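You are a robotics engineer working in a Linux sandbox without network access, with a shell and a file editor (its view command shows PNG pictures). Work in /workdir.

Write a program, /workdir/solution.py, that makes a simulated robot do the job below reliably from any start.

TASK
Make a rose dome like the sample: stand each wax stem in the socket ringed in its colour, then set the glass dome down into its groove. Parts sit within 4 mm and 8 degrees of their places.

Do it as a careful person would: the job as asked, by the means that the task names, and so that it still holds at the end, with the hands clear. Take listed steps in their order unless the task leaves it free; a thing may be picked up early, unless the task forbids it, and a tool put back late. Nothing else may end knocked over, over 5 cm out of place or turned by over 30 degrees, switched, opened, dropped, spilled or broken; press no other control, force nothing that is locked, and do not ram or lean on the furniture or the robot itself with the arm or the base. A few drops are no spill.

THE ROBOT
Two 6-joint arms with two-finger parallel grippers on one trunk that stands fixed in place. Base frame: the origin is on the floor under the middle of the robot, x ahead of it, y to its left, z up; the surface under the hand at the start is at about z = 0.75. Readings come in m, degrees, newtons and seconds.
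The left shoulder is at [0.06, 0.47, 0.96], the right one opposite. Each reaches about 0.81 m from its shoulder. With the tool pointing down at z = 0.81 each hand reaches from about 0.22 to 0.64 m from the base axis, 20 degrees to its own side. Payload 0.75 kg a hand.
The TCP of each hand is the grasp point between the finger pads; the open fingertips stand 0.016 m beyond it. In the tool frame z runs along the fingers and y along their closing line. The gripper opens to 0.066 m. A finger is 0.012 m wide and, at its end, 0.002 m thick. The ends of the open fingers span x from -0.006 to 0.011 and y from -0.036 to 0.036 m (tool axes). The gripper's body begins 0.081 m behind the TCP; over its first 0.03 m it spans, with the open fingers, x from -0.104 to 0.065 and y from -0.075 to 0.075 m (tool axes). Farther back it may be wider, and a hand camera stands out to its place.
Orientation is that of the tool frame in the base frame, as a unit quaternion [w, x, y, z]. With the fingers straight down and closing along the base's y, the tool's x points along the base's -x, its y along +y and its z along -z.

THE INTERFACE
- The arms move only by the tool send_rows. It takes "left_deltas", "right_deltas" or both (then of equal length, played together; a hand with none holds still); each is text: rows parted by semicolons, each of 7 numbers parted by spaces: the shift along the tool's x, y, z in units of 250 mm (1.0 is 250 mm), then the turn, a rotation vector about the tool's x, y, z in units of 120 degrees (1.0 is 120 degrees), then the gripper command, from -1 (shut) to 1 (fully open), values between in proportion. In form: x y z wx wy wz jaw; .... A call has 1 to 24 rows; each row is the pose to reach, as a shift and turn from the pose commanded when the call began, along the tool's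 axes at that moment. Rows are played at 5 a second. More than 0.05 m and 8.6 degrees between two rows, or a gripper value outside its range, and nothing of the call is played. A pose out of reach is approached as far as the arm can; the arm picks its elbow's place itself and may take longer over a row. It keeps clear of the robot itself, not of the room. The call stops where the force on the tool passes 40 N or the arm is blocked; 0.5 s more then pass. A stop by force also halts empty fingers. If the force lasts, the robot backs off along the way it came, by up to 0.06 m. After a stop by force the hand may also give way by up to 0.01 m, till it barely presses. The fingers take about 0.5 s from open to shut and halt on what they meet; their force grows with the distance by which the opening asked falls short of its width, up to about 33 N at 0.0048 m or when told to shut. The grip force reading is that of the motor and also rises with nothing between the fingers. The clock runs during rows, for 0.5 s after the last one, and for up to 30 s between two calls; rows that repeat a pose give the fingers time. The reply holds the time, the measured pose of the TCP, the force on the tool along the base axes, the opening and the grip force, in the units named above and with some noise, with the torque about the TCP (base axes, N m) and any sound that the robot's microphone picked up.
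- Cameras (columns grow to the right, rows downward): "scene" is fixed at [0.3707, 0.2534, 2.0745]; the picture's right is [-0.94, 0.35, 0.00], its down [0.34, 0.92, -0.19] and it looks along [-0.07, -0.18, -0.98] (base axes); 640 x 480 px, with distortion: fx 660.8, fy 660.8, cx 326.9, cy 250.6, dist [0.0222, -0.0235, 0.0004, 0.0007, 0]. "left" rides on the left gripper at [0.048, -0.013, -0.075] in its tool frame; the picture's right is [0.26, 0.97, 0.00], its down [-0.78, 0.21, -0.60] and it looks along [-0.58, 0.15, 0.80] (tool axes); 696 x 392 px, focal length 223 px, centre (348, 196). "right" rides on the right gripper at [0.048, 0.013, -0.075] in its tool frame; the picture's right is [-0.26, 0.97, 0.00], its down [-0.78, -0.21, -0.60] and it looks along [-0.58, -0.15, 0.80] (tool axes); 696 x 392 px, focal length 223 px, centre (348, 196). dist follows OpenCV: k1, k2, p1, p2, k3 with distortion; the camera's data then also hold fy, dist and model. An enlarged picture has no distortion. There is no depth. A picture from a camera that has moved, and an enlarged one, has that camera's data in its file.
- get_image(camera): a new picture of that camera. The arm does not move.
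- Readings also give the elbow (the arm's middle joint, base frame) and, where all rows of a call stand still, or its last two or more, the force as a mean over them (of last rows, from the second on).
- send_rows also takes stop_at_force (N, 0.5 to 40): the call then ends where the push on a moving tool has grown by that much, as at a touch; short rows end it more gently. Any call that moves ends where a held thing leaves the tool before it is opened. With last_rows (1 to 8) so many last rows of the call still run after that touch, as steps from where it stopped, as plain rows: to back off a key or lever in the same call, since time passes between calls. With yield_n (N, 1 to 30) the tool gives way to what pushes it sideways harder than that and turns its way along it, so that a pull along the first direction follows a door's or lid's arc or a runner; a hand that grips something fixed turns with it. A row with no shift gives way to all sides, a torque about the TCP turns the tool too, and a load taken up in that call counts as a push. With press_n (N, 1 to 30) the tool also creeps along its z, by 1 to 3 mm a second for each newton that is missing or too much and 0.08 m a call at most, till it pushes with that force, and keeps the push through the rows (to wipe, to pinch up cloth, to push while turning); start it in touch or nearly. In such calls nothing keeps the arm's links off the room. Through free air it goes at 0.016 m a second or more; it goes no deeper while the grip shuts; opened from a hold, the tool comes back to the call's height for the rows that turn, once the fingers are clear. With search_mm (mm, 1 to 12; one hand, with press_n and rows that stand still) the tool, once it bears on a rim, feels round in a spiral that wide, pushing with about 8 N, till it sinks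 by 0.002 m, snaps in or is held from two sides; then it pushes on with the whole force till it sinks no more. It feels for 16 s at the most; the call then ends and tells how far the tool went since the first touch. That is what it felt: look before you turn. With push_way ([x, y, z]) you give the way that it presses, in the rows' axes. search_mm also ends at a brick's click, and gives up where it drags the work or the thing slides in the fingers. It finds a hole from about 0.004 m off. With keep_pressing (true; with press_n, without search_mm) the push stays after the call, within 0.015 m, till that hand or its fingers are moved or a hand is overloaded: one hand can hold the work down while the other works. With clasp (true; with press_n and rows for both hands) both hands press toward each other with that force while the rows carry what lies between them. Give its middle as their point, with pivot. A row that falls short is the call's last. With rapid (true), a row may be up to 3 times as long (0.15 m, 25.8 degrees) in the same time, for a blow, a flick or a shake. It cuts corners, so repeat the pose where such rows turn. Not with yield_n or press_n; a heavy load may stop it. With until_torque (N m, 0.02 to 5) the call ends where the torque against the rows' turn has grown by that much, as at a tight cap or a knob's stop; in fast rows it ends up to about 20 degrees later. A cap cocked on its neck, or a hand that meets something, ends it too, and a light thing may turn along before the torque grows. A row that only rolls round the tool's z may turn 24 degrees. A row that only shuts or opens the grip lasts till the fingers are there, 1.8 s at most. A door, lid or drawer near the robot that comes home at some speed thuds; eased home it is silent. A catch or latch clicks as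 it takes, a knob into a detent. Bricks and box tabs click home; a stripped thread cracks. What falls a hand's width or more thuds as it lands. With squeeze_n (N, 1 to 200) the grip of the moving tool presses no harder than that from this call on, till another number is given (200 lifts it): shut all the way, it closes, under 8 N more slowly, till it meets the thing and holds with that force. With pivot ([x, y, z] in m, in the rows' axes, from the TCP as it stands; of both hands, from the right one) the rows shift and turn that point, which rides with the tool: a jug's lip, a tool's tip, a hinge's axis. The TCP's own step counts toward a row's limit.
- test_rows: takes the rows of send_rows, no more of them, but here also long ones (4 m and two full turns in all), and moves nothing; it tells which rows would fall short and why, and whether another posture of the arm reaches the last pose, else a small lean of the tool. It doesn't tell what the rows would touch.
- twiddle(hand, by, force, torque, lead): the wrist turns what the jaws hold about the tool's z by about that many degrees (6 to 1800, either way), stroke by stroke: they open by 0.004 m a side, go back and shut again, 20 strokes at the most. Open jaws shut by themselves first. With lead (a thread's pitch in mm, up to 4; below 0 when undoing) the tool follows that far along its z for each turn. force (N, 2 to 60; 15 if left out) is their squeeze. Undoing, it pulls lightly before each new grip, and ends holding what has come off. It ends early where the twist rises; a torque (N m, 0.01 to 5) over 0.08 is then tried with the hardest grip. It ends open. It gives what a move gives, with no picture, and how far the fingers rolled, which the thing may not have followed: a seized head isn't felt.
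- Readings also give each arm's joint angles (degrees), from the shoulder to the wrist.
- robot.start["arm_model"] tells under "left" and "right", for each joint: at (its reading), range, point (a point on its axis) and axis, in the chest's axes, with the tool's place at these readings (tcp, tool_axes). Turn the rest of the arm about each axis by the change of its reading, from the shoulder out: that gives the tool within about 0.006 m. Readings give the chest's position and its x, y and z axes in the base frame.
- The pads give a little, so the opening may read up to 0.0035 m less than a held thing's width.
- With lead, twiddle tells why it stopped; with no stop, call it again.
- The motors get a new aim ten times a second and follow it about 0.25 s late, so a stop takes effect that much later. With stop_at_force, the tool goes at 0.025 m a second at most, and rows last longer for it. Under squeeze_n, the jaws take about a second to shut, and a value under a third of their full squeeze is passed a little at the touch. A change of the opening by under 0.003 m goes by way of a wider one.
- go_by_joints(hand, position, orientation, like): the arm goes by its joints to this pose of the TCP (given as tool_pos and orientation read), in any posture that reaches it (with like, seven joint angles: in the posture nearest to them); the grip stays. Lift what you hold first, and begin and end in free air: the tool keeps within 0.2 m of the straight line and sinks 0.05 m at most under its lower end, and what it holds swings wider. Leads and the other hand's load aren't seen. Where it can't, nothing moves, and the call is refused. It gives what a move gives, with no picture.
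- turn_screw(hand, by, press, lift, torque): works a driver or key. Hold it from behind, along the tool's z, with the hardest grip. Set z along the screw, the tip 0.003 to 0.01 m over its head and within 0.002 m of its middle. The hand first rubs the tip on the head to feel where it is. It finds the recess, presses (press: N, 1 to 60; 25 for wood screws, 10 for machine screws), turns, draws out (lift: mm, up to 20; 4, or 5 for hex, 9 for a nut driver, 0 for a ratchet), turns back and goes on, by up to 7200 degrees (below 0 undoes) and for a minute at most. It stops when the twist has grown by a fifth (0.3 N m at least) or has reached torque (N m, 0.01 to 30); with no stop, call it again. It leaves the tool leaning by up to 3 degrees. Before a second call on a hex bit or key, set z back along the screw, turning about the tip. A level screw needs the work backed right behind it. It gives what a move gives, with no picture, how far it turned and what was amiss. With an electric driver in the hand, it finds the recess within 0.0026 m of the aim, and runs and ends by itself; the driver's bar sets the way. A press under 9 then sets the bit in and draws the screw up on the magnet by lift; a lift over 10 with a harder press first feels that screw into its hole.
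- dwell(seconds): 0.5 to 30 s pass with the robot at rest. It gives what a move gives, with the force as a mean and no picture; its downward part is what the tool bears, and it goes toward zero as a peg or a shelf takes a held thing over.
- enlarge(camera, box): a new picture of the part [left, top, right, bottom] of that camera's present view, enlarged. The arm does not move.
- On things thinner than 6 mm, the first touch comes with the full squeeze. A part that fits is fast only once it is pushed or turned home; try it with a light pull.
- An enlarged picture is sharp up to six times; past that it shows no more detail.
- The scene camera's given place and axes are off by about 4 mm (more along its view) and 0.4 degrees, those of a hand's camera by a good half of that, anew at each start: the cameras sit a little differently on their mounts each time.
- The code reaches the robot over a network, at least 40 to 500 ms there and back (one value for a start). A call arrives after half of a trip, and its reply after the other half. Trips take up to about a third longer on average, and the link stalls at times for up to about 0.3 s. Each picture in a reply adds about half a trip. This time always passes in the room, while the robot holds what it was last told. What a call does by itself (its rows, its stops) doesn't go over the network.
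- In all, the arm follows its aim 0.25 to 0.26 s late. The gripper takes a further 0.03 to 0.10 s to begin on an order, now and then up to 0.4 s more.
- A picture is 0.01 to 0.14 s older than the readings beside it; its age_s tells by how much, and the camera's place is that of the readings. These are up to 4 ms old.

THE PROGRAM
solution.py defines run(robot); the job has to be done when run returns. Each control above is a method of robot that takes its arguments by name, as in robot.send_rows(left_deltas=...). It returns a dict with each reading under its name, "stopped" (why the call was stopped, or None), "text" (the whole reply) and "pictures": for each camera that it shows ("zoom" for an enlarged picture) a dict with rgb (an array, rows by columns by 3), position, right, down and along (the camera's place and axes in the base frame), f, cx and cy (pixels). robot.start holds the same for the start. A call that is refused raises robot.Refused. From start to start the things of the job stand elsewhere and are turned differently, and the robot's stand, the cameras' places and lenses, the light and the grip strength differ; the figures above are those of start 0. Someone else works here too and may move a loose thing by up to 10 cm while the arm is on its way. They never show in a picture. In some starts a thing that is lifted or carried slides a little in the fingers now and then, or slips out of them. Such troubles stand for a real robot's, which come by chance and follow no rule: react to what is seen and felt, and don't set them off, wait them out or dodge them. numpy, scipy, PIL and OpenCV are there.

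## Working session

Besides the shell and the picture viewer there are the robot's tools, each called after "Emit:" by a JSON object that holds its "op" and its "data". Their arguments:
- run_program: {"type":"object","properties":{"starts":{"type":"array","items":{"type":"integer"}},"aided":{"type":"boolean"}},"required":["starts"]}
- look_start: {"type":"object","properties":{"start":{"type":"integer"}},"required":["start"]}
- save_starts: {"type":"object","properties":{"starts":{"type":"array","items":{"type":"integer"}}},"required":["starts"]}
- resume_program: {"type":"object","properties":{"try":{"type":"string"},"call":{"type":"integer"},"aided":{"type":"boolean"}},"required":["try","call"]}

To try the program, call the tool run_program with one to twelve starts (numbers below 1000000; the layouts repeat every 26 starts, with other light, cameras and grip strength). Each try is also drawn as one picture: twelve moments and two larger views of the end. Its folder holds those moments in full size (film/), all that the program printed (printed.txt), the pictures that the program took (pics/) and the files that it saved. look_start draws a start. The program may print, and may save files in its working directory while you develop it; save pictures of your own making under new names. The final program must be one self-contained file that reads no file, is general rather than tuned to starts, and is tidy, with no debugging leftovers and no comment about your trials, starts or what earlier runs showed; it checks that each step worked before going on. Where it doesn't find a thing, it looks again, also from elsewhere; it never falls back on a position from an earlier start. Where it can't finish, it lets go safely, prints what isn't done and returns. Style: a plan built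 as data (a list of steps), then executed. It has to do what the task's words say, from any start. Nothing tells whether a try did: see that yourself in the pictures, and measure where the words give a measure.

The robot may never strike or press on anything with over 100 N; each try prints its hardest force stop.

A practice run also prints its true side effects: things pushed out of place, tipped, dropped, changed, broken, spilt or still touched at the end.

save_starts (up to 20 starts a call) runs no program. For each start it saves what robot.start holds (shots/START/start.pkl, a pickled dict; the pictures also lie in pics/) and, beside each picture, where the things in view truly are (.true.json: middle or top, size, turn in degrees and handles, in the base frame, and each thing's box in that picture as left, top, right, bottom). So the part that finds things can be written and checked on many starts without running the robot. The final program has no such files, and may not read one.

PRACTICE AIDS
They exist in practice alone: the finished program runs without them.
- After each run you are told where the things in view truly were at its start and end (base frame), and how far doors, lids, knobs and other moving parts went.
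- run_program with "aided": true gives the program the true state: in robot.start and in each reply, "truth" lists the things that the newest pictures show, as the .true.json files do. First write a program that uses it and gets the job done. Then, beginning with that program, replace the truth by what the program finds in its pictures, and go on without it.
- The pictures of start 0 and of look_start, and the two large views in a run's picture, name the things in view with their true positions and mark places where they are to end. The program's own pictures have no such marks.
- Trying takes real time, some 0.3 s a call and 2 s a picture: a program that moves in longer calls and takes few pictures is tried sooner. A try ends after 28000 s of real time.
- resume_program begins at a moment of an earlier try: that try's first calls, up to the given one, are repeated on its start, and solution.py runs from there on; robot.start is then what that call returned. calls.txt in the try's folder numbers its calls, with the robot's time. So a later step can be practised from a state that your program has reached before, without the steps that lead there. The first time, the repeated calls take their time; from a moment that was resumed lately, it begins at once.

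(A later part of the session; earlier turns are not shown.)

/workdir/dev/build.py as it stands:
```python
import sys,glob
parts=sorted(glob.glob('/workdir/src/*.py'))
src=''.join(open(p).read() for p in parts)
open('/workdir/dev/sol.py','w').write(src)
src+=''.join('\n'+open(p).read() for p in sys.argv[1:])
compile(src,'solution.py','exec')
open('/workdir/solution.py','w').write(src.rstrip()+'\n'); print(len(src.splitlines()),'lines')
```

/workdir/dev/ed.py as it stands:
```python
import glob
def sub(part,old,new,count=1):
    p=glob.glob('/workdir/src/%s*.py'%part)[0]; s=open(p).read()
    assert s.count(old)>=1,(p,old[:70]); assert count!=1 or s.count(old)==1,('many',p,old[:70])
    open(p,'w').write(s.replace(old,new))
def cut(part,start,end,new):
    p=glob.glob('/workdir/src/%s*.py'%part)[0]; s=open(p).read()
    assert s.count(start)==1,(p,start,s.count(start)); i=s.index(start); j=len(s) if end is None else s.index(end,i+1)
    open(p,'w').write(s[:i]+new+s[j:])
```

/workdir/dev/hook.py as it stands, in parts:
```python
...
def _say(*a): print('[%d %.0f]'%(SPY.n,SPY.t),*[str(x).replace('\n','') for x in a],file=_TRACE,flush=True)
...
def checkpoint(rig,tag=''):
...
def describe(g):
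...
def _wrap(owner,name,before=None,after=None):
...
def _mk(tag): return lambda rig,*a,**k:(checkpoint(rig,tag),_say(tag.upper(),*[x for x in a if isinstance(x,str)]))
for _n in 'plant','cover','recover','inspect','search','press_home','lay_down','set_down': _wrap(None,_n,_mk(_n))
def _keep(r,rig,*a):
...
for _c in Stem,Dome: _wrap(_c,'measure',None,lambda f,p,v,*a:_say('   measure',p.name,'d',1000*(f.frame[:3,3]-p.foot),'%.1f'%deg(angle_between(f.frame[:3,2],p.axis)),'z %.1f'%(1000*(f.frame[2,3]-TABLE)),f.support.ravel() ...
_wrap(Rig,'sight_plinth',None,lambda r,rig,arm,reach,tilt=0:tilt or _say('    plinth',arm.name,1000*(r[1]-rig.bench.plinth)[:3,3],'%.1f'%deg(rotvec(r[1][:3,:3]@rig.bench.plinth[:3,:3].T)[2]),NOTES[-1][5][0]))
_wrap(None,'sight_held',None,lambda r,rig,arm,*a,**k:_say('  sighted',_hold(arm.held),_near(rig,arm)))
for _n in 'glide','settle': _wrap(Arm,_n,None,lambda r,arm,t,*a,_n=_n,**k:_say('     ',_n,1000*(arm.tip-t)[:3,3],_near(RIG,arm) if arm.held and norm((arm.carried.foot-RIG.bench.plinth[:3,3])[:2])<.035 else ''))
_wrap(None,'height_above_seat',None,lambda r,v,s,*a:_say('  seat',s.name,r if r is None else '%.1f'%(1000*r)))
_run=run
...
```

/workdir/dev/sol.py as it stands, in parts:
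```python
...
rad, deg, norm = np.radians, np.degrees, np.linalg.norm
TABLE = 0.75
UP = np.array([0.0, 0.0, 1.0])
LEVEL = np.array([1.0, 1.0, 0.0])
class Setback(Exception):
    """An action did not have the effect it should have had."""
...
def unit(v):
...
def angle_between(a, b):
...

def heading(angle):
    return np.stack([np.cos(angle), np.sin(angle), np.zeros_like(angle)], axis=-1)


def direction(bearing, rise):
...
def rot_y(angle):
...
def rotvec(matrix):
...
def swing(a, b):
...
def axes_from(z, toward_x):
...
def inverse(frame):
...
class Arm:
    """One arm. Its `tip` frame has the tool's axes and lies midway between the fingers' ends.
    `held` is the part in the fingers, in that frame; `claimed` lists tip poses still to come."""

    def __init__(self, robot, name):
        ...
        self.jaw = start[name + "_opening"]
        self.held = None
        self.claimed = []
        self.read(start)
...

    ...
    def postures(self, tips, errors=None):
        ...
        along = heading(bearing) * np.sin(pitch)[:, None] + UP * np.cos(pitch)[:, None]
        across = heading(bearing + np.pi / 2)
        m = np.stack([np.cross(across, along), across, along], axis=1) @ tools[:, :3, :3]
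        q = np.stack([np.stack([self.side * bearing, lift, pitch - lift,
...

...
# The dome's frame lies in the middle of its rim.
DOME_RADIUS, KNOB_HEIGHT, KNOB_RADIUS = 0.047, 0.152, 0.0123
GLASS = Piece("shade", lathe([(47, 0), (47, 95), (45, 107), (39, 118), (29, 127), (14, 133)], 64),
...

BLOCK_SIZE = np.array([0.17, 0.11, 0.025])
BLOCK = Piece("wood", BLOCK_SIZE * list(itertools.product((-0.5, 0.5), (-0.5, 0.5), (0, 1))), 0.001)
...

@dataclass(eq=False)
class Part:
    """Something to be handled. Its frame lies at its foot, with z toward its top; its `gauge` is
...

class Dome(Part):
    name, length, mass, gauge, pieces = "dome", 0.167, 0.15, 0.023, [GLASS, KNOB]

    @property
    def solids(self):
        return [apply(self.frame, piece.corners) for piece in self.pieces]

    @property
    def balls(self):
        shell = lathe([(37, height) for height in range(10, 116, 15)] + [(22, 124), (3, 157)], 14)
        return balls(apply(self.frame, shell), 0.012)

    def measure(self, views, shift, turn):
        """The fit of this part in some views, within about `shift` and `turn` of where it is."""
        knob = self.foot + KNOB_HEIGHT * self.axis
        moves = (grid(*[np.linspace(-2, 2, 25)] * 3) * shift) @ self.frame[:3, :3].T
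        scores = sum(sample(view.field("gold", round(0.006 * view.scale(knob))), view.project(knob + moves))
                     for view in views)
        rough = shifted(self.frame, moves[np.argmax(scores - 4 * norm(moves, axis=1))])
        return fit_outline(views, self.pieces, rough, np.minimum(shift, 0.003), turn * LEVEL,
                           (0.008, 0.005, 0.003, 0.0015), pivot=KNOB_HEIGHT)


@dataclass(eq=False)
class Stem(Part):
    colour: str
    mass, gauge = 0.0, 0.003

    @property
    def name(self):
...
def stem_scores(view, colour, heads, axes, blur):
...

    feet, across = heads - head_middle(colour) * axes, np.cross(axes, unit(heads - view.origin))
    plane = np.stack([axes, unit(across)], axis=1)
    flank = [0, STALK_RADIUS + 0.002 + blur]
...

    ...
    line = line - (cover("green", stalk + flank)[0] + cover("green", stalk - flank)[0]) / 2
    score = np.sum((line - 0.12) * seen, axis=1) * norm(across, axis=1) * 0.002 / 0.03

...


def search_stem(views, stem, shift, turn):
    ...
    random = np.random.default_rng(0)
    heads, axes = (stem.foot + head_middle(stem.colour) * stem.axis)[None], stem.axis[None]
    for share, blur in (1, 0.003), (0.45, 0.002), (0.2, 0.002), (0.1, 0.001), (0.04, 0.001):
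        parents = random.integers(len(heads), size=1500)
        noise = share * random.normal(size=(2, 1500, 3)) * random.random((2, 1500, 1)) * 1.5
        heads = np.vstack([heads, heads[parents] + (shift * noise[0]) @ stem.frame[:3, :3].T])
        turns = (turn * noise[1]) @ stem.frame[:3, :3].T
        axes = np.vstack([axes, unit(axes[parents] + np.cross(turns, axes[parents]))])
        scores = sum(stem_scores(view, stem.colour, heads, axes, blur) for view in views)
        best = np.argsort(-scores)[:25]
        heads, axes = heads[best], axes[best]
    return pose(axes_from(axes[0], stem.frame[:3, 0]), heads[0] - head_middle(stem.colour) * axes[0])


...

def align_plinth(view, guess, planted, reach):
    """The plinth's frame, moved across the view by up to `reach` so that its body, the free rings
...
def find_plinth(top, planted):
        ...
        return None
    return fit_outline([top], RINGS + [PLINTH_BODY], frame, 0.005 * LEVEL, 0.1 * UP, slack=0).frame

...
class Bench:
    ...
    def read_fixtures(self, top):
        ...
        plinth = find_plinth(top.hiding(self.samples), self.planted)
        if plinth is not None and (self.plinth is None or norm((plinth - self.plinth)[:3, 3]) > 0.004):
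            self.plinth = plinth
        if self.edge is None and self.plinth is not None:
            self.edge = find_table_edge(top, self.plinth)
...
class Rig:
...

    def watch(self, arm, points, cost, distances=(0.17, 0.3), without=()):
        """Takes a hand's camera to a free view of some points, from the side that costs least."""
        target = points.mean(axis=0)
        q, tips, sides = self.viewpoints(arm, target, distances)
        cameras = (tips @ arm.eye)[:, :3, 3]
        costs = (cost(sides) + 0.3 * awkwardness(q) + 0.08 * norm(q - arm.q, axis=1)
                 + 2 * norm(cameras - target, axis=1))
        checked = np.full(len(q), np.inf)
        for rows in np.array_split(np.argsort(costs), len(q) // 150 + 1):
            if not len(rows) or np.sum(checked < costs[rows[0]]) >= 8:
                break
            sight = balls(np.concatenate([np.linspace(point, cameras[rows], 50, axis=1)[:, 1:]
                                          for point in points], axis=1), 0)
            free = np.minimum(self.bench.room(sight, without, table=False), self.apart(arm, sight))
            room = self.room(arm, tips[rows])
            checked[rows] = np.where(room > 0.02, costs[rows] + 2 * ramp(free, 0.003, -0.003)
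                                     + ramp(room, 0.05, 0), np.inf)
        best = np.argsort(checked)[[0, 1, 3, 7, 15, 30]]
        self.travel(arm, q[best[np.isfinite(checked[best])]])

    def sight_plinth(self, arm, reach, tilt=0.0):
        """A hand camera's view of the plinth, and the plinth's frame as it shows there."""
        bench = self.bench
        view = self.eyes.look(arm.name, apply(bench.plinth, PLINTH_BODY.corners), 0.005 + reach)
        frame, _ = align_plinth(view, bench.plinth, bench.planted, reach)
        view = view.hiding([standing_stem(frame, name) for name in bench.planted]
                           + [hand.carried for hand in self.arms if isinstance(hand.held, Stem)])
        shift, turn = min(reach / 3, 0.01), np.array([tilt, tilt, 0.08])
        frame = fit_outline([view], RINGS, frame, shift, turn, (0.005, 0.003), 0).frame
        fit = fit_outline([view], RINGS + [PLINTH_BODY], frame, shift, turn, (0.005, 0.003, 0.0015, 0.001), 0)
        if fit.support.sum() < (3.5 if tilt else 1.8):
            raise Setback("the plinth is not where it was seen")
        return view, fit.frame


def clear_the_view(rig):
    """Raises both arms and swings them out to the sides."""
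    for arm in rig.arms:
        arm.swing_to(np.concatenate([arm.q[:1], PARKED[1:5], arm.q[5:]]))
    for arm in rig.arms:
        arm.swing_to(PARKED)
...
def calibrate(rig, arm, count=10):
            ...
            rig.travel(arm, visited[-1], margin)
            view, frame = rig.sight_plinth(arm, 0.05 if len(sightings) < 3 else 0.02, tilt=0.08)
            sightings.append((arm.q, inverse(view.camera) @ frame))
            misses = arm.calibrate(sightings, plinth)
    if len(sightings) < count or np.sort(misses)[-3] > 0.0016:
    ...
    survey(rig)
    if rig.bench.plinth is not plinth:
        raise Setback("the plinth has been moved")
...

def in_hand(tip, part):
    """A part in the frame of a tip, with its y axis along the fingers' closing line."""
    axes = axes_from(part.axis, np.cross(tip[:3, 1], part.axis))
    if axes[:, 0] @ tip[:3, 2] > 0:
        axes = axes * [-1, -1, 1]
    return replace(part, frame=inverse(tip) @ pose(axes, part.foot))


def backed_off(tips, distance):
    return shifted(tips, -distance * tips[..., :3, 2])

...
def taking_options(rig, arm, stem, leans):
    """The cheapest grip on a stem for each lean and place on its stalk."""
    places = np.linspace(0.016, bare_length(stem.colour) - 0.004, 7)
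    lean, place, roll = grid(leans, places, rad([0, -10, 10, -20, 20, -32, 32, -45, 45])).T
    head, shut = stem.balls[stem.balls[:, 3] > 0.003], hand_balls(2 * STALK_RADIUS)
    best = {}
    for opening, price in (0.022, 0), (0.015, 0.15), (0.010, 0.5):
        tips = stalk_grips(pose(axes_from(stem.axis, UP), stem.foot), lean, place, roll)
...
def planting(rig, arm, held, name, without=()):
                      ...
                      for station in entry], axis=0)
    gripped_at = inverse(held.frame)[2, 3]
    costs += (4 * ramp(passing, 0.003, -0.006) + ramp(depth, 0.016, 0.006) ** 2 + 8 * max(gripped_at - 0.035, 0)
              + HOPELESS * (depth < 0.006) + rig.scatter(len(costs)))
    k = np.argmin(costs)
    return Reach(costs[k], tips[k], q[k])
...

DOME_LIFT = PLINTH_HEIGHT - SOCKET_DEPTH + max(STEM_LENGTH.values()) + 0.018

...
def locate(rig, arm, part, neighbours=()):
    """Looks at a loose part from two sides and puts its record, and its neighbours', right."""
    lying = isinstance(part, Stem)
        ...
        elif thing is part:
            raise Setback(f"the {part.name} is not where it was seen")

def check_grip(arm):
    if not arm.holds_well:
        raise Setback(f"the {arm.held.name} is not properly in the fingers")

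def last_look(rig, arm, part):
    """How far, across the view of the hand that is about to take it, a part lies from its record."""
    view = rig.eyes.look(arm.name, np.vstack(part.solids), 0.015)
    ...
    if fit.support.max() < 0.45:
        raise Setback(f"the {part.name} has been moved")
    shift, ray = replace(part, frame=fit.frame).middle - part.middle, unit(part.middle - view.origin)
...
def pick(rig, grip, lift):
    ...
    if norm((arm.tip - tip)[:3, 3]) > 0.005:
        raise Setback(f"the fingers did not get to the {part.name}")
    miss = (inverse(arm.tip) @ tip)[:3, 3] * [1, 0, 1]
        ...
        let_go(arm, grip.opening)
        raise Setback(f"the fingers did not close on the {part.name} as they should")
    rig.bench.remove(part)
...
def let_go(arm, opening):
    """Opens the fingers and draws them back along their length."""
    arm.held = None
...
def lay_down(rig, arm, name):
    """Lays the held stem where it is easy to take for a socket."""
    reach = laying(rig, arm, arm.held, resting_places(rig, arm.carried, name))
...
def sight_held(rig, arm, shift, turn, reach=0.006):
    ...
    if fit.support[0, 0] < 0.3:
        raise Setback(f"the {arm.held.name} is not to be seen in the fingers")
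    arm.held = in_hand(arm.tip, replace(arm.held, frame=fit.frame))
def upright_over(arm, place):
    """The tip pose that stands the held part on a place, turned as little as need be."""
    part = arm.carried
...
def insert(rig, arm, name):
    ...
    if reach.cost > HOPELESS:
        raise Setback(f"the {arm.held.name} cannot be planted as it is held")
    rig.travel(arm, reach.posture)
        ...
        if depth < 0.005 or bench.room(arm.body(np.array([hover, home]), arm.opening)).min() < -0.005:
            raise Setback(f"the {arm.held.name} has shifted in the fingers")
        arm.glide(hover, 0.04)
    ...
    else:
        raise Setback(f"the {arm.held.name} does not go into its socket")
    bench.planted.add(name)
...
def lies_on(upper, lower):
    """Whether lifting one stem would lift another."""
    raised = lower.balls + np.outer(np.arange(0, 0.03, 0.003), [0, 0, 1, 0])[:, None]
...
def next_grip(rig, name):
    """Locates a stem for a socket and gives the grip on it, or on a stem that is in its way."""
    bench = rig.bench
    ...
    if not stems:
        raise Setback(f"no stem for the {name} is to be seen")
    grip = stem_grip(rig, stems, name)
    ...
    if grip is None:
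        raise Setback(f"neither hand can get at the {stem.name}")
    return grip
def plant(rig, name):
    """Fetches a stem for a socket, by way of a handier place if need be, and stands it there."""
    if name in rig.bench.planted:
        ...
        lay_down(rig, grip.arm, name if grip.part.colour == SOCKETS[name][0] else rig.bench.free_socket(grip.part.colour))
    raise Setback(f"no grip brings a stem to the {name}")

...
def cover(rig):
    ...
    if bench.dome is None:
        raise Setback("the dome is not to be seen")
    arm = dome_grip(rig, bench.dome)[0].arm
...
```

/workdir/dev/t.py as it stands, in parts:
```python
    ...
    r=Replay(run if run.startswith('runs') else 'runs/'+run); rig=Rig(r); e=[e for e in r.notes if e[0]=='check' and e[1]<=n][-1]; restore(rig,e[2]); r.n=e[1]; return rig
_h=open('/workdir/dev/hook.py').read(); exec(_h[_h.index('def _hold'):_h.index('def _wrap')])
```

```bash
cd /workdir; cat > /tmp/e.py <<'EOF'
exec(open('/workdir/dev/ed.py').read())
# parts
cut('40','DOME_RADIUS, KNOB_HEIGHT, KNOB_RADIUS','BLOCK_SIZE =','''DOME_RADIUS, KNOB_HEIGHT = 0.046, 0.1555
GLASS = Piece("shade", lathe([(46, 0), *(46 * heading(rad(np.arange(0, 90, 12)))[:, :2] + [0, 91])], 64),
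              0.0007, clarity=0.04)
KNOB = Piece("gold", lathe([(6, 146), (11.9, 150), (11.9, 161.5), (9, 164.3), (1, 166)]), 0.0006, span=(0.1495, 1))

''')
cut('40','class Dome(Part):','@dataclass(eq=False)\nclass Stem','''class Dome(Part):
    name, length, mass, gauge, pieces = "dome", 0.166, 0.25, 0.0225, [GLASS, KNOB]

    @property
    def knob(self):
        return self.foot + KNOB_HEIGHT * self.axis

    @property
    def solids(self):
        return [apply(self.frame, piece.corners) for piece in self.pieces]

    @property
    def balls(self):
        shell = lathe([(36, height) for height in range(10, 101, 15)] + [(28, 113), (14, 123), (3, 157)], 14)
        return balls(apply(self.frame, shell), 0.012)

    def measure(self, views, shift, turn):
        """The fit of this part in some views, within about `shift` and `turn` of where it is."""
        moves = (grid(*[np.linspace(-2, 2, 25)] * 3) * shift) @ self.frame[:3, :3].T
        gold = sum(sample(view.field("gold", round(0.006 * view.scale(self.knob))), view.project(self.knob + moves))
                   for view in views)
        guesses = [self.frame @ turned_about(KNOB_HEIGHT * UP, rot_y(share * np.max(turn))) for share in (0, -1, 1)]
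        fits = [fit_outline(views, self.pieces, shifted(guess, move), np.minimum(shift, 0.003),
                            np.minimum(turn, 0.04) * LEVEL, (0.008, 0.005, 0.003, 0.0015), pivot=KNOB_HEIGHT)
                for move in (0, moves[np.argmax(gold - 4 * norm(moves, axis=1))]) for guess in guesses]
        return max(fits, key=lambda fit: fit.support.sum())


''')
sub('40','''    heads, axes = (stem.foot + head_middle(stem.colour) * stem.axis)[None], stem.axis[None]
''','''    head, own_axes = stem.foot + head_middle(stem.colour) * stem.axis, stem.frame[:3, :3]
    heads, axes = head[None], stem.axis[None]
''')
sub('40','''(shift * noise[0]) @ stem.frame[:3, :3].T])
        turns = (turn * noise[1]) @ stem.frame[:3, :3].T
        axes = np.vstack([axes, unit(axes[parents] + np.cross(turns, axes[parents]))])
        scores = sum(stem_scores(view, stem.colour, heads, axes, blur) for view in views)
        best = np.argsort(-scores)[:25]
''','''(shift * noise[0]) @ own_axes.T])
        axes = np.vstack([axes, unit(axes[parents] + np.cross((turn * noise[1]) @ own_axes.T, axes[parents]))])
        scores = sum(stem_scores(view, stem.colour, heads, axes, blur) for view in views)
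        strays = np.hstack([(heads - head) @ own_axes / shift, np.cross(stem.axis, axes) @ own_axes / turn])
        best = np.argsort(0.02 * np.sum(strays**2, axis=1) - scores)[:25]
''')
sub('40','''def align_plinth(''','''def seated_dome(plinth):
    return Dome(shifted(plinth, -GROOVE_DEPTH * UP))


def align_plinth(''')
sub('50','''    return fit_outline([top], RINGS + [PLINTH_BODY], frame, 0.005 * LEVEL, 0.1 * UP, slack=0).frame''','''    clear = top.hiding([standing_stem(frame, name) for name in planted], 1)
    return fit_outline([clear], RINGS + [PLINTH_BODY], frame, 0.005 * LEVEL, 0.1 * UP, slack=0).frame''')
sub('60','''        if plinth is not None and (self.plinth is None or norm((plinth - self.plinth)[:3, 3]) > 0.004):
            self.plinth = plinth
''','''        if plinth is not None:
            stayed = self.plinth is not None and norm((plinth - self.plinth)[:3, 3]) < 0.006
            self.plinth = pose((self.plinth if stayed else plinth)[:3, :3], plinth[:3, 3])
''')
sub('60','''    if rig.bench.plinth is not plinth:''','''    if norm((rig.bench.plinth - plinth)[:3, 3]) > 0.002:''')
cut('60','    def watch(self','def clear_the_view','''    def watch(self, arm, points, cost, distances=(0.17, 0.3), without=()):
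        """Takes a hand's camera to a free view of some points, from the side that costs least."""
        target = points.mean(axis=0)
        q, tips, sides = self.viewpoints(arm, target, distances)
        cameras, local = (tips @ arm.eye)[:, :3, 3], apply(inverse(tips @ arm.eye), points)
        outside = np.max(abs(local[..., :2]) - local[..., 2:] * HAND_LENS[1:3] / HAND_LENS[0], axis=(1, 2))
        costs = (cost(sides) + 0.3 * awkwardness(q) + 0.08 * norm(q - arm.q, axis=1) + self.scatter(len(q))
                 + 2 * norm(cameras - target, axis=1) + 3 * ramp(outside, -0.02, 0.02))
        checked = np.full(len(q), np.inf)
        for rows in np.array_split(np.argsort(costs), len(q) // 150 + 1):
            if not len(rows) or np.sum(checked < costs[rows[0]]) >= 8:
                break
            sight = balls(np.linspace(points[:, None], cameras[rows], 50, axis=2)[:, :, 1:-8], 0)
            in_tip = balls(apply(inverse(tips[rows]), sight[..., :3]), 0)
            free = np.min([self.bench.room(sight, without, table=False), self.apart(arm, sight),
                           gap_between(in_tip, hand_balls(arm.opening))], axis=0)
            hidden, room = ramp(free, 0.004, -0.002), self.room(arm, tips[rows])
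            checked[rows] = np.where(room > 0.02, costs[rows] + hidden.max(axis=0) + 3 * hidden.mean(axis=0)
                                     + ramp(room, 0.05, 0), np.inf)
        best = np.argsort(checked)[[0, 1, 3, 7, 15, 30]]
        self.travel(arm, q[best[np.isfinite(checked[best])]])

    def sight_plinth(self, arm, reach, tilt=0.0):
        """The plinth's frame as it shows to a hand's camera."""
        bench = self.bench
        view = self.eyes.look(arm.name, apply(bench.plinth, PLINTH_BODY.corners), 0.005 + reach)
        view = view.hiding([hand.carried for hand in self.arms if isinstance(hand.held, Stem)])
        frame, support = fit_plinth(view, bench.plinth, bench.planted, reach, tilt)
        if support < (0.55 if tilt else 0.33):
            raise Setback("the plinth is not where it was seen")
        return frame

    def view_by_plinth(self, arm, points, margin):
        """A hand camera's view of some points, its place set right by the plinth that it also sees."""
        frame = self.sight_plinth(arm, 0.012)
        error = (frame - self.bench.plinth)[:3, 3]
        if norm(error) > 0.01:
            raise Setback("the plinth has been moved")
        self.bench.plinth = shifted(frame, -error)
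        view = self.eyes.look(arm.name, points, margin + norm(error))
        view.camera = shifted(view.camera, -error)
        return view


''')
sub('60','''            view, frame = rig.sight_plinth(arm, 0.05 if len(sightings) < 3 else 0.02, tilt=0.08)
            sightings.append((arm.q, inverse(view.camera) @ frame))
''','''            frame = rig.sight_plinth(arm, 0.05 if len(sightings) < 3 else 0.02, tilt=0.08)
            sightings.append((arm.q, inverse(arm.tip @ arm.eye) @ frame))
''')
# grips
cut('70','def in_hand(','def backed_off','''def in_hand(tip, part):
    """A part in the frame of a tip, squared and centred between the fingers as their grip leaves it."""
    frame = inverse(tip) @ part.frame
    place, axis = -frame[:3, 3] @ frame[:3, 2], unit(frame[:3, 2] * [1, 0, 1])
    side = np.cross([0, 1, 0], axis)
    return replace(part, frame=pose(axes_from(axis, -side if side[2] > 0 else side),
                                    (frame[:3, 3] + place * frame[:3, 2]) * [1, 0, 1] - place * axis))


''')
sub('70','''    places = np.linspace(0.016, bare_length(stem.colour) - 0.004, 7)
''','''    places = [0.014, 0.016, 0.018] if stem.colour == "green" else np.linspace(0.016, bare_length(stem.colour) - 0.004, 7)
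''')
sub('70','''(0.022, 0), (0.015, 0.15), (0.010, 0.5):''','''(0.016, 0), (0.011, 0.3):''')
sub('70','''    gripped_at = inverse(held.frame)[2, 3]
    costs += (4 * ramp(passing, 0.003, -0.006) + ramp(depth, 0.016, 0.006) ** 2 + 8 * max(gripped_at - 0.035, 0)
              + HOPELESS * (depth < 0.006) + rig.scatter(len(costs)))
''','''    foot_off_view = angle_between(held.foot - arm.eye[:3, 3], arm.eye[:3, 2])
    costs += (4 * ramp(passing, 0.003, -0.006) + ramp(depth, 0.016, 0.006) ** 2 + HOPELESS * (depth < 0.006)
              + 2 * ramp(foot_off_view, rad(28), rad(46)) ** 2 + rig.scatter(len(costs)))
''')
cut('70','DOME_LIFT = ',None,'''DOME_LIFT = PLINTH_HEIGHT - SOCKET_DEPTH + max(STEM_LENGTH.values()) + 0.02


def aloft(place):
    """Where the rim of a dome is carried over a place: high enough to clear the tallest stem."""
    return place * LEVEL + (TABLE + DOME_LIFT) * UP


def dome_way(bench, start, end):
    """The stops of a carried dome between two places, bent around whatever stands that tall."""
    aside = np.cross(UP, unit(end - start))
    ways = np.array([aloft(np.array([start, (start + end) / 2 + bend * aside, end]))
                     for bend in (0, 0.05, -0.05, 0.1, -0.1, 0.15, -0.15)])
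    rims = np.linspace(ways[:, :-1], ways[:, 1:], 12, axis=2).reshape(len(ways), -1, 1, 3) + circle(DOME_RADIUS, 0, 12)
    room = bench.room(balls(rims, 0), [bench.dome, *SOCKETS]).min(axis=1)
    return ways[np.argmax(np.minimum(room, 0.018))]


def dome_grip(rig, dome):
    """The best grip on the dome's knob, and the tip poses that carry it until it hangs over the plinth."""
    tilt, bearing, turn = grid(rad([-5, -15, -25, -35, -45, -55, -65, 15, 30, 45, 60]),
                               rad(np.arange(0, 360, 15)), rad([0, -20, 20, -45, 45])).T

    def tips(foot, share):
        frames = pose(axes_from(UP, heading(bearing + share * turn)), foot)
        return backed_off(stalk_grips(frames, tilt, np.full(len(tilt), KNOB_HEIGHT), 0 * tilt), -0.011)

    start, seat = dome.knob - KNOB_HEIGHT * UP, seated_dome(rig.bench.plinth).foot
    take, carry = tips(start, 0), list(map(tips, dome_way(rig.bench, start, seat), (0, 0.5, 1)))
    stations = [(station, FULL_OPENING) for station in (backed_off(take, STAGING), take, *carry, tips(seat, 1))]
    options = []
    for arm in rig.arms:
        costs, q = reach_costs(rig, arm, stations, [dome], 0.03)
        costs += 0.5 * (abs(tilt) - 0.4) ** 2 + 0.5 * (tilt > 0) + 0.3 * abs(turn) + rig.scatter(len(costs))
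        k = np.argmin(costs)
        options.append((Grip(costs[k], take[k], q[k], arm, dome, FULL_OPENING), [stop[k] for stop in carry]))
    grip, way = min(options, key=lambda option: option[0].cost)
    if grip.cost > HOPELESS:
        raise Setback("neither hand can carry the dome to the plinth")
    return grip, way
''')
EOF
python3 /tmp/e.py
cat > src/80_stems.py <<'EOF'


# ---------------------------------------------------------------- handling parts

def locate(rig, arm, part, neighbours=()):
    """Looks at a loose part from two sides and puts its record, and its neighbours', right."""
    lying = isinstance(part, Stem)
    along = part.axis * lying
    points = part.ends + 0.005 * UP
    views, origins = {thing: [] for thing in (part, *neighbours)}, []

    def cost(sides):
        return (2 * abs(angle_between(sides, UP) - rad(35 if lying else 45)) + 2 * abs(sides @ along)
                + sum(5 * ramp(angle_between(sides, origin - part.middle), rad(55), 0) for origin in origins))

    for _ in range(2):
        rig.watch(arm, points, cost, (0.17, 0.3) if lying else (0.23, 0.34), [part])
        for thing in views:
            views[thing].append(rig.eyes.look(arm.name, np.vstack(thing.solids), 0.03))
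        origins.append(views[part][-1].origin)
    for thing in views:
        fit = thing.measure(views[thing], 0.014, 0.35 if lying else 0.01)
        if fit.support[:, 0].min() > 0.35 and fit.support[:, 1].max() > 0.35:
            thing.frame = fit.frame
        elif thing is part:
            raise Setback(f"the {part.name} is not where it was seen")


def check_grip(arm):
    if not arm.holds_well:
        raise Setback(f"the {arm.held.name} is not properly in the fingers")


def last_look(rig, arm, part):
    """How far, across the view of the hand that is about to take it, a part lies from its record."""
    view = rig.eyes.look(arm.name, np.vstack(part.solids), 0.015)
    fit = fit_outline([view], part.pieces, part.frame, 0.0015, 0.01 * LEVEL)
    if fit.support.max() < 0.45:
        raise Setback(f"the {part.name} has been moved")
    return across(replace(part, frame=fit.frame).middle - part.middle, part.middle - view.origin)


def pick(rig, grip, lifted):
    """Takes a part and lifts it until the tip is at a pose."""
    arm, part = grip.arm, grip.part
    rig.park(rig.other(arm))
    arm.set_jaw(grip.opening)
    rig.travel(arm, grip.posture)
    tip = shifted(grip.tip, last_look(rig, arm, part))
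    arm.glide(backed_off(tip, 0.007), 0.05)
    arm.settle(backed_off(tip, 0.007), 0.0015, 2)
    arm.glide(backed_off(tip, -0.002), 0.02)
    arm.relax()
    if norm((arm.tip - tip)[:3, 3]) > 0.005:
        raise Setback(f"the fingers did not get to the {part.name}")
    miss = (inverse(arm.tip) @ tip)[:3, 3] * [1, 0, 1]
    arm.set_jaw(part.gauge + 0.003, 4)
    arm.set_jaw(0.0)
    arm.held, arm.taken_at = replace(part, frame=shifted(grip.held.frame, miss)), tip
    if not arm.holds_well:
        let_go(arm, grip.opening)
        raise Setback(f"the fingers did not close on the {part.name} as they should")
    rig.bench.remove(part)
    arm.glide(lifted)
    check_grip(arm)


def let_go(arm, opening, distance=APPROACH):
    """Opens the fingers and draws them back along their length."""
    arm.held = None
    arm.relax()
    arm.set_jaw(opening, 2)
    arm.rest()
    arm.glide(backed_off(arm.tip, distance), 0.04)


def sight_held(rig, arm, shift, turn):
    """Measures from both hands how the held part lies to the plinth; tells whether it showed well enough."""
    bench = rig.bench
    arm.rest()
    check_grip(arm)
    views = [rig.view_by_plinth(rig.other(arm), np.vstack(arm.carried.solids), 2.5 * shift),
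             rig.eyes.look(arm.name, np.vstack(arm.carried.solids), 2.5 * shift)]
    if isinstance(arm.held, Stem):
        with suppress(Setback):
            error = across((rig.sight_plinth(arm, 0.005) - bench.plinth)[:3, 3], bench.plinth[:3, 3] - views[1].origin)
            bench.plinth, views[0].camera = shifted(bench.plinth, error), shifted(views[0].camera, error)
    fit = arm.carried.measure([view.hiding(bench.standing(), 2) for view in views],
                              np.array([shift, 0.0004, shift]), np.array([0.01, turn, 0.01]))
    if fit.support[0, 0] < 0.4:
        return False
    arm.held = replace(arm.held, frame=inverse(arm.tip) @ fit.frame)
    return True


def upright_over(arm, place):
    """The tip pose that stands the held part on a place, turned as little as need be."""
    part = arm.carried
    return shifted(turned_about(part.foot, swing(part.axis, UP)) @ arm.tip, place - part.foot)


def bring_observer(rig, arm, tips, points, distances):
    """Takes the other hand's camera to a side view of points to which an arm is about to come,
    and measures the held part from there."""
    own_side = unit((tips[-1] @ arm.eye)[:3, 3] - points.mean(axis=0))
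    observer, tried = rig.other(arm), []

    def cost(sides):
        return (2 * (sides @ own_side) ** 2 + 2 * abs(sides[:, 2] - 0.5) + 0.7 * (1 - abs(sides @ tips[-1][:3, 1]))
                + sum(5 * ramp(angle_between(sides, side), rad(30), 0) for side in tried))

    for _ in range(3):
        arm.claimed = tips
        rig.watch(observer, points, cost, distances)
        arm.claimed = []
        if sight_held(rig, arm, 0.005, 0.015 / arm.held.length):
            return
        tried.append((observer.tip @ observer.eye)[:3, 3] - points.mean(axis=0))
    raise Setback(f"the {arm.held.name} is not to be seen in the fingers")


def views_all_round(rig, part, others=()):
    """Views of a part on the plinth from one more side each time: a pair first, in the end four."""
    bench, views = rig.bench, []
    for arm, bearing in zip(rig.arms * 2, rad([80, -150, 150, -80])):
        side = direction(bearing, rad(35))
        rig.park(rig.other(arm))
        rig.watch(arm, np.array([bench.plinth[:3, 3] - PLINTH_HEIGHT * UP, part.ends[1]]),
                  lambda sides: 3 * angle_between(sides, side), (0.2, 0.34), [*SOCKETS, "plinth", bench.dome])
        views.append(rig.view_by_plinth(arm, np.vstack(part.solids), 0.012).hiding(others, 2))
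        if len(views) > 1:
            yield views


# ---------------------------------------------------------------- stems

def lay_down(rig, arm, name):
    """Lays the held stem where it is easy to take for a socket."""
    reach = laying(rig, arm, arm.held, resting_places(rig, arm.carried, name))
    if not np.isfinite(reach.cost):
        reach = Reach(0, arm.taken_at, arm.joints_for(shifted(arm.taken_at, APPROACH * UP), arm.q))
    rig.travel(arm, reach.posture)
    arm.glide(reach.tip, 0.03)
    rig.bench.loose.append(arm.carried)
    let_go(arm, arm.opening + 0.014)


def sink(rig, arm, name, sideways):
    """Lowers the held stem into a socket, aiming a little to one side; tells whether it went in."""
    mouth, depth = rig.bench.socket(name) + sideways * arm.tip[:3, 1], sinking_depth(arm.held)
    near = upright_over(arm, mouth + 0.003 * UP)
    arm.glide(near, 0.02)
    arm.settle(near, 0.0009)
    for stage in sorted({0.006, depth}):
        arm.glide(shifted(near, -(0.003 + stage) * UP), 0.012)
        if mouth[2] - arm.carried.foot[2] < stage / 2:
            return False
    return True


def stands_in_socket(views, stem):
    """Whether some views show a stem upright and at its full depth."""
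    fit = stem.measure(views, np.array([0.0015, 0.0015, 0.005]), 0.03)
    found = replace(stem, frame=fit.frame)
    return (fit.support[:, 1].max() > 0.4 and norm(found.middle - stem.middle) < 0.004
            and angle_between(found.axis, UP) < rad(7))


def insert(rig, arm, name):
    """Stands the held stem in a socket and draws the hand away."""
    bench = rig.bench
    reach = planting(rig, arm, arm.held, name)
    if reach.cost > HOPELESS:
        raise Setback(f"the {arm.held.name} cannot be planted as it is held")
    rig.travel(arm, reach.posture)
    marks = bench.socket(name) + np.outer([0.002, HOVER + 0.003, arm.held.length - SOCKET_DEPTH], UP)
    bring_observer(rig, arm, [reach.tip, upright_over(arm, bench.socket(name) + HOVER * UP)],
                   np.vstack([marks, arm.carried.foot - 0.003 * UP]), (0.17, 0.33))
    for sideways in 0, 0, 0.0017, -0.0017:
        depth = sinking_depth(arm.held)
        hover, home = (upright_over(arm, bench.socket(name) + height * UP) for height in (HOVER, -depth))
        if depth < 0.006 or bench.room(arm.body(np.array([hover, home]), arm.opening)).min() < -0.005:
            raise Setback(f"the {arm.held.name} has shifted in the fingers")
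        arm.glide(hover, 0.04)
        sight_held(rig, arm, 0.003, 0.08)
        if sink(rig, arm, name, sideways):
            break
        arm.glide(hover, 0.03)
    else:
        raise Setback(f"the {arm.held.name} does not go into its socket")
    bench.planted.add(name)
    let_go(arm, release_opening(arm.held), STAGING)
    arm.set_jaw(FULL_OPENING)


def check_planted(rig, arm, name):
    """Makes sure that the stem which an arm has let go of stands in its socket."""
    bench = rig.bench
    stem, others = standing_stem(bench.plinth, name), bench.standing([name])
    views = [rig.view_by_plinth(rig.other(arm), np.vstack(stem.solids), 0.012).hiding(others, 2)]
    if not any(stands_in_socket(views + more, stem) for more in itertools.chain([[]], views_all_round(rig, stem, others))):
        bench.planted.remove(name)
        raise Setback(f"the {stem.name} does not stand in its socket")


def lies_on(upper, lower):
    """Whether lifting one stem would lift another."""
    raised = lower.balls + np.outer(np.arange(0, 0.03, 0.003), [0, 0, 1, 0])[:, None]
    gaps = gap_between(raised, upper.balls)
    return gaps.min() < min(gaps[0], 0) - 0.001


def next_grip(rig, name):
    """Locates a stem for a socket and gives the grip on it, or on a stem that is in its way."""
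    bench = rig.bench
    stems = [stem for stem in bench.loose if stem.colour == SOCKETS[name][0]]
    if not stems:
        raise Setback(f"no stem for the {name} is to be seen")
    grip = stem_grip(rig, stems, name)
    stem = grip.part if grip else stems[rig.random.integers(len(stems))]
    arm = grip.arm if grip else min(rig.arms, key=lambda arm: norm(arm.shoulder - stem.middle))
    near = [other for other in bench.loose if other is not stem and gap_between(stem.balls, other.balls) < 0.03]
    locate(rig, arm, stem, near)
    above = [other for other in near if lies_on(other, stem)]
    grip = None if above else stem_grip(rig, [stem], name)
    grip = grip or cheapest(carrying_grip(rig, other, bench.free_socket(other.colour)) for other in above or near)
    if grip is None:
        raise Setback(f"neither hand can get at the {stem.name}")
    return grip


def plant(rig, name):
    """Fetches a stem for a socket, by way of a handier place if need be, and stands it there."""
    bench = rig.bench
    for _ in range(4):
        survey(rig)
        if name in bench.planted:
            return
        grip = next_grip(rig, name)
        pick(rig, grip, shifted(grip.tip, APPROACH * UP))
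        if grip.direct:
            insert(rig, grip.arm, name)
            check_planted(rig, grip.arm, name)
            return
        lay_down(rig, grip.arm, name if grip.part.colour == SOCKETS[name][0] else bench.free_socket(grip.part.colour))
    raise Setback(f"no grip brings a stem to the {name}")


# ---------------------------------------------------------------- the dome

def dome_is_seated(rig):
    """Whether the hands' cameras see the dome level and at the bottom of its groove."""
    dome = seated_dome(rig.bench.plinth)
    for views in views_all_round(rig, dome):
        fit = dome.measure(views, 0.004, 0.05)
        found = Dome(fit.frame)
        if (fit.support[:, 0].mean() > 0.4 and norm(found.middle - dome.middle) < 0.0035
                and angle_between(found.axis, UP) < rad(4)):
            return True
    return False


def put_dome_back(rig, arm):
    """Carries the dome back to where it was taken and sets it down."""
    home = arm.taken_at @ arm.held.frame
    for stop, share in zip(dome_way(rig.bench, arm.carried.foot, home[:3, 3]), (0, 0.5, 1)):
        arm.glide(pose(blend(arm.carried.frame, home, share)[:3, :3], stop) @ inverse(arm.held.frame))
    arm.glide(home @ inverse(arm.held.frame), 0.03)
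    rig.bench.dome = arm.carried
    let_go(arm, FULL_OPENING)


def lower_dome(rig, arm):
    """Lowers the dome that hangs over the plinth past the stems and into its groove, by sight."""
    bench = rig.bench
    top, seat = bench.plinth[:3, 3], seated_dome(bench.plinth).foot
    bring_observer(rig, arm, [upright_over(arm, seat)], np.array([top + 0.02 * UP, aloft(top) + 0.03 * UP]), (0.26, 0.38))
    for height in 0.11, 0.07, 0.006:
        target = upright_over(arm, top + height * UP)
        arm.glide(target, 0.03)
        arm.settle(target, 0.0012)
        sight_held(rig, arm, 0.002, 0.03)
    arm.glide(upright_over(arm, seat - 0.003 * UP), 0.015)
    if norm(arm.carried.foot - seat) > 0.005:
        raise Setback("the dome does not go down into its groove")


def cover(rig):
    """Fetches the dome and sets it down into its groove."""
    bench = rig.bench
    survey(rig)
    if bench.dome is None:
        raise Setback("the dome is not to be seen")
    if norm((bench.dome.frame - bench.plinth)[:2, 3]) < PLINTH_RADIUS and dome_is_seated(rig):
        return
    arm = dome_grip(rig, bench.dome)[0].arm
    rig.park(rig.other(arm))
    locate(rig, arm, bench.dome)
    grip, way = dome_grip(rig, bench.dome)
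    pick(rig, grip, way[0])
    for tip in way[1:]:
        grip.arm.glide(tip, 0.08)
    lower_dome(rig, grip.arm)
    bench.dome = grip.arm.carried
    let_go(grip.arm, FULL_OPENING)
    if not dome_is_seated(rig):
        raise Setback("the dome does not sit in its groove")
EOF
cat > src/90_plan.py <<'EOF'


# ---------------------------------------------------------------- the plan

def withdraw(rig, arm):
    """Draws a hand away from whatever it is close to, the way that gives most room."""
    back = -arm.tip[:3, 2]
    ways = [UP] if arm.held else [back, unit(back + UP), UP]
    paths = [shifted(arm.tip, np.outer(np.linspace(0.1, 1, 10), APPROACH * way)) for way in ways]
    if rig.room(arm, arm.tip[None])[0] < 0.02:
        for path in sorted(paths, key=lambda path: -np.minimum(rig.room(arm, path), 0.005).sum()):
            with suppress(Setback):
                arm.glide(path[-1], 0.04)
                return


def clear_hands(rig):
    """Puts down whatever is held and brings both hands out of the way."""
    for arm in rig.arms:
        arm.rest()
        arm.claimed = []
        if arm.opening < 0.0012:
            arm.held = None
    for arm in sorted(rig.arms, key=lambda arm: (bool(arm.held), -rig.bench.room(arm.body(arm.tip[None]))[0])):
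        arm.swing_to(arm.q)
        if isinstance(arm.held, Dome):
            put_dome_back(rig, arm)
        withdraw(rig, arm)
        if arm.held:
            lay_down(rig, arm, rig.bench.free_socket(arm.held.colour))
        rig.park(arm)


@dataclass
class Step:
    """A goal, and the action that reaches it or else raises a Setback."""
    goal: str
    action: object
    arguments: tuple = ()


def make_plan(rig):
    return [*(Step(f"calibrate the {arm.name} arm", calibrate, (arm,)) for arm in rig.arms),
            *(Step(f"stand the {name} in its socket", plant, (name,)) for name in planting_order(rig)),
            Step("set the dome down into its groove", cover)]


def attempt(rig, step, tries=6):
    """Runs a step, starting afresh with clear hands after each setback; tells whether it worked."""
    for setbacks in range(tries):
        rig.setbacks = setbacks
        try:
            if setbacks:
                clear_hands(rig)
            step.action(rig, *step.arguments)
            return True
        except Setback as setback:
            print(f"Setback while trying to {step.goal}: {setback}.")
    return False


def execute(rig, plan):
    """Runs steps in their order until one fails; gives the goals that were not reached."""
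    return [step.goal for step in itertools.dropwhile(lambda step: attempt(rig, step), plan)]


def run(robot):
    rig = Rig(robot)
    undone = execute(rig, [Step("move the arms out of the picture", clear_the_view), Step("find the parts", survey)])
    undone += ["stand the stems", "set the dome down"] if undone else execute(rig, make_plan(rig))
    undone += execute(rig, [Step("take the hands clear", clear_hands)])
    print("Not done: " + "; ".join(undone) + "." if undone else "The rose dome is finished.")
EOF
cat > /tmp/e.py <<'EOF'
exec(open('/workdir/dev/ed.py').read())
sub('10','def heading(angle):','''def across(vector, ray):
    """The part of a vector that is square to a ray."""
    return vector - unit(ray) * (vector @ unit(ray))


def heading(angle):''')
sub('20','''        across = heading(bearing + np.pi / 2)
        m = np.stack([np.cross(across, along), across, along], axis=1)''','''        hinge = heading(bearing + np.pi / 2)
        m = np.stack([np.cross(hinge, along), hinge, along], axis=1)''')
sub('40','feet, across = heads','feet, sideways = heads'); sub('40','unit(across)]','unit(sideways)]'); sub('40','norm(across, axis=1)','norm(sideways, axis=1)')
sub('20','''    `held` is the part in the fingers, in that frame; `claimed` lists tip poses still to come."""''','''    `held` is the part in the fingers, in that frame, and `taken_at` the tip pose that took it;
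    `claimed` lists tip poses still to come."""''')
sub('20','        self.held = None\n','        self.held = self.taken_at = None\n')
s=open('/workdir/dev/hook.py').read()
s=s.replace("for _n in 'plant','cover','recover',","for _n in 'plant','cover','clear_hands','put_dome_back','dome_is_seated','check_planted',")
s=s.replace("""1000*(r[1]-rig.bench.plinth)[:3,3],'%.1f'%deg(rotvec(r[1][:3,:3]@rig.bench.plinth[:3,:3].T)[2]),NOTES[-1][5][0]))""","""1000*(r-rig.bench.plinth)[:3,3],'%.1f'%deg(rotvec(r[:3,:3]@rig.bench.plinth[:3,:3].T)[2]),[e for e in NOTES[-10:] if e[0]=='fit' and e[4] is r][0][5][0]))""")
s=s.replace("_say('  sighted',","_say('  sighted',r,")
s=s.replace("_wrap(None,'height_above_seat',None,lambda r,v,s,*a:_say('  seat',s.name,r if r is None else '%.1f'%(1000*r)))","""_wrap(None,'stands_in_socket',None,lambda r,v,s,*a:_say('  stands',s.name,r))
_wrap(None,'sink',None,lambda r,*a:_say('  sink',r))
def _last(frame):
    e=[e for e in NOTES[-14:] if e[0]=='fit' and e[4] is frame]; NOTES.extend(e[:1])
_wrap(None,'fit_plinth',None,lambda r,*a:_last(r[0]))
_wrap(Dome,'measure',None,lambda r,*a:_last(r.frame))
_wrap(None,'sight_held',lambda rig,*a:checkpoint(rig,'sight'))""")
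open('/workdir/dev/hook.py','w').write(s)
EOF
python3 /tmp/e.py; python3 dev/build.py dev/hook.py; python3 -m pyflakes dev/sol.py 2>&1 | head; cat dev/fake.py
```

```text
2066 lines
python3.13: No module named pyflakes
exec(open('/workdir/dev/t.py').read())
import time
def fakerig(run,n0=None):
    r=Replay(run); r.n=[i for i,e in enumerate(r.log) if e[0]=='enlarge'][0]-1
    rig=Rig(r)
    for a in rig.arms: a.q=PARKED.copy()
    survey(rig)
    return rig
if __name__=='__main__':
  for run in sys.argv[1:]:
    rig=fakerig('runs/'+run); b=rig.bench; t=time.time(); order=planting_order(rig); print(run,order,'%.1fs'%(time.time()-t))
    for name in order:
        t=time.time(); g=stem_grip(rig,[s for s in b.loose if s.colour==SOCKETS[name][0]],name); print('  ',name,[round(float(planting_cost(rig,a,name,b.loose)),1) for a in rig.arms],describe(g),'%.1fs'%(time.time()-t))
        b.remove(g.part if g else [s for s in b.loose if s.colour==SOCKETS[name][0]][0]); b.planted.add(name)
```

```bash
cd /workdir; cat > /tmp/e.py <<'EOF'
exec(open('/workdir/dev/ed.py').read())
cut('80','def views_all_round','# ---------------------------------------------------------------- stems','''def views_all_round(rig, part):
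    """Ever longer lists of views of a part on the plinth, each time from one more side."""
    bench, views = rig.bench, []
    for arm, bearing in zip(rig.arms * 2, rad([80, -150, 150, -80])):
        side = direction(bearing, rad(35))
        rig.park(rig.other(arm))
        rig.watch(arm, np.array([bench.plinth[:3, 3] - PLINTH_HEIGHT * UP, part.ends[1]]),
                  lambda sides: 3 * angle_between(sides, side), (0.2, 0.34), [*SOCKETS, "plinth", bench.dome])
        with suppress(Setback):
            views.append(rig.view_by_plinth(arm, np.vstack(part.solids), 0.012))
        if len(views) > 1:
            yield views
    if len(views) < 3:
        raise Setback("the plinth is not where it was seen")


''')
cut('80','def stands_in_socket','def insert','''def stands_in_socket(bench, name, views):
    """Whether some views show a socket's stem upright and at its full depth."""
    stem = standing_stem(bench.plinth, name)
    fit = stem.measure([view.hiding(bench.standing([name]), 2) for view in views], np.array([0.001, 0.001, 0.005]), 0.025)
    found = replace(stem, frame=fit.frame)
    return (fit.support[:, 1].max() > 0.4 and norm(found.middle - stem.middle) < 0.004
            and angle_between(found.axis, UP) < rad(7))


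''')
cut('80','''    arm.set_jaw(FULL_OPENING)


def check_planted''','def lies_on','''    view = rig.view_by_plinth(rig.other(arm), np.vstack(standing_stem(bench.plinth, name).solids), 0.012)
    if not stands_in_socket(bench, name, [view]):
        raise Setback("it does not show in its socket from here")


''')
sub('80','''    for _ in range(4):
        survey(rig)
        if name in bench.planted:
            return
        grip = next_grip(rig, name)''','''    if name in bench.planted:
        survey(rig)
        if any(stands_in_socket(bench, name, views) for views in views_all_round(rig, standing_stem(bench.plinth, name))):
            return
        bench.planted.remove(name)
    for _ in range(4):
        survey(rig)
        grip = next_grip(rig, name)''')
sub('80','''            check_planted(rig, grip.arm, name)
''','')
sub('90','''    return [step.goal for step in itertools.dropwhile(lambda step: attempt(rig, step), plan)]
''','''    for index, step in enumerate(plan):
        if not attempt(rig, step):
            return [left.goal for left in plan[index:]]
    return []
''')
EOF
python3 /tmp/e.py; python3 dev/build.py dev/hook.py
python3 - <<'EOF'
exec(open('/workdir/dev/t.py').read())
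import time
rig=rigat('017_start13',103); b=rig.bench; t=time.time(); order=planting_order(rig); print(order,time.time()-t)
for name in order:
    t=time.time(); g=stem_grip(rig,[s for s in b.loose if s.colour==SOCKETS[name][0]],name); print('  ',name,describe(g),'%.1fs'%(time.time()-t))
    b.remove(g.part); b.planted.add(name)
g,w=dome_grip(rig,b.dome); print(describe(g),[x[:3,3] for x in w])
rig.travel=lambda arm,q:print(deg(q[0]))
t=time.time(); rig.watch(rig.arms[0],b.socket('yellow rose')+np.outer([.002,.013,.05],UP),lambda s:0*s[:,0]); print(time.time()-t)
EOF
```

```text
2067 lines
['left sprig', 'right sprig', 'front sprig', 'pink rose', 'red rose', 'yellow rose'] 6.900557279586792
   left sprig green stem direct left cost 1.40 open 16 lean 66 place 18.0 bite 2.8 y 0.0 roll 10 q [ 53  25 108  22  44 123] 1.0s
   right sprig green stem CARRY right cost 2.55 open 16 lean 85 place 16.0 bite 4.5 y 0.0 roll 0 q [  64   55   51    3   78 -112] 4.8s
   front sprig green stem CARRY left cost 2.34 open 16 lean 85 place 16.0 bite 4.5 y 0.0 roll 0 q [46 50 60 -5 65 45] 1.5s
   pink rose pink stem CARRY left cost 3.11 open 16 lean 115 place 50.2 bite 5.0 y 0.0 roll 0 q [ 36  44  80 -34  73 127] 3.7s
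   red rose red stem direct right cost 1.58 open 16 lean 48 place 58.0 bite 5.0 y 0.0 roll -10 q [ 56  30 110 -68  29 -60] 1.3s
   yellow rose yellow stem CARRY left cost 3.36 open 16 lean -70 place 25.5 bite 4.9 y 0.0 roll 10 q [  67   47   65   11   59 -107] 4.8s
dome direct right cost 0.00 open 66 lean -25 place 155.5 bite 11.0 y 0.0 roll 0 q [  32   11   98  -12   48 -158] [array([ 0.5179, -0.2355,  1.0395]), array([ 0.461 , -0.1272,  1.0395]), array([ 0.4041, -0.0189,  1.0395])]
[  15.8312   27.597   114.088    77.4637   69.1773 -104.1347]
3.5888195037841797
```

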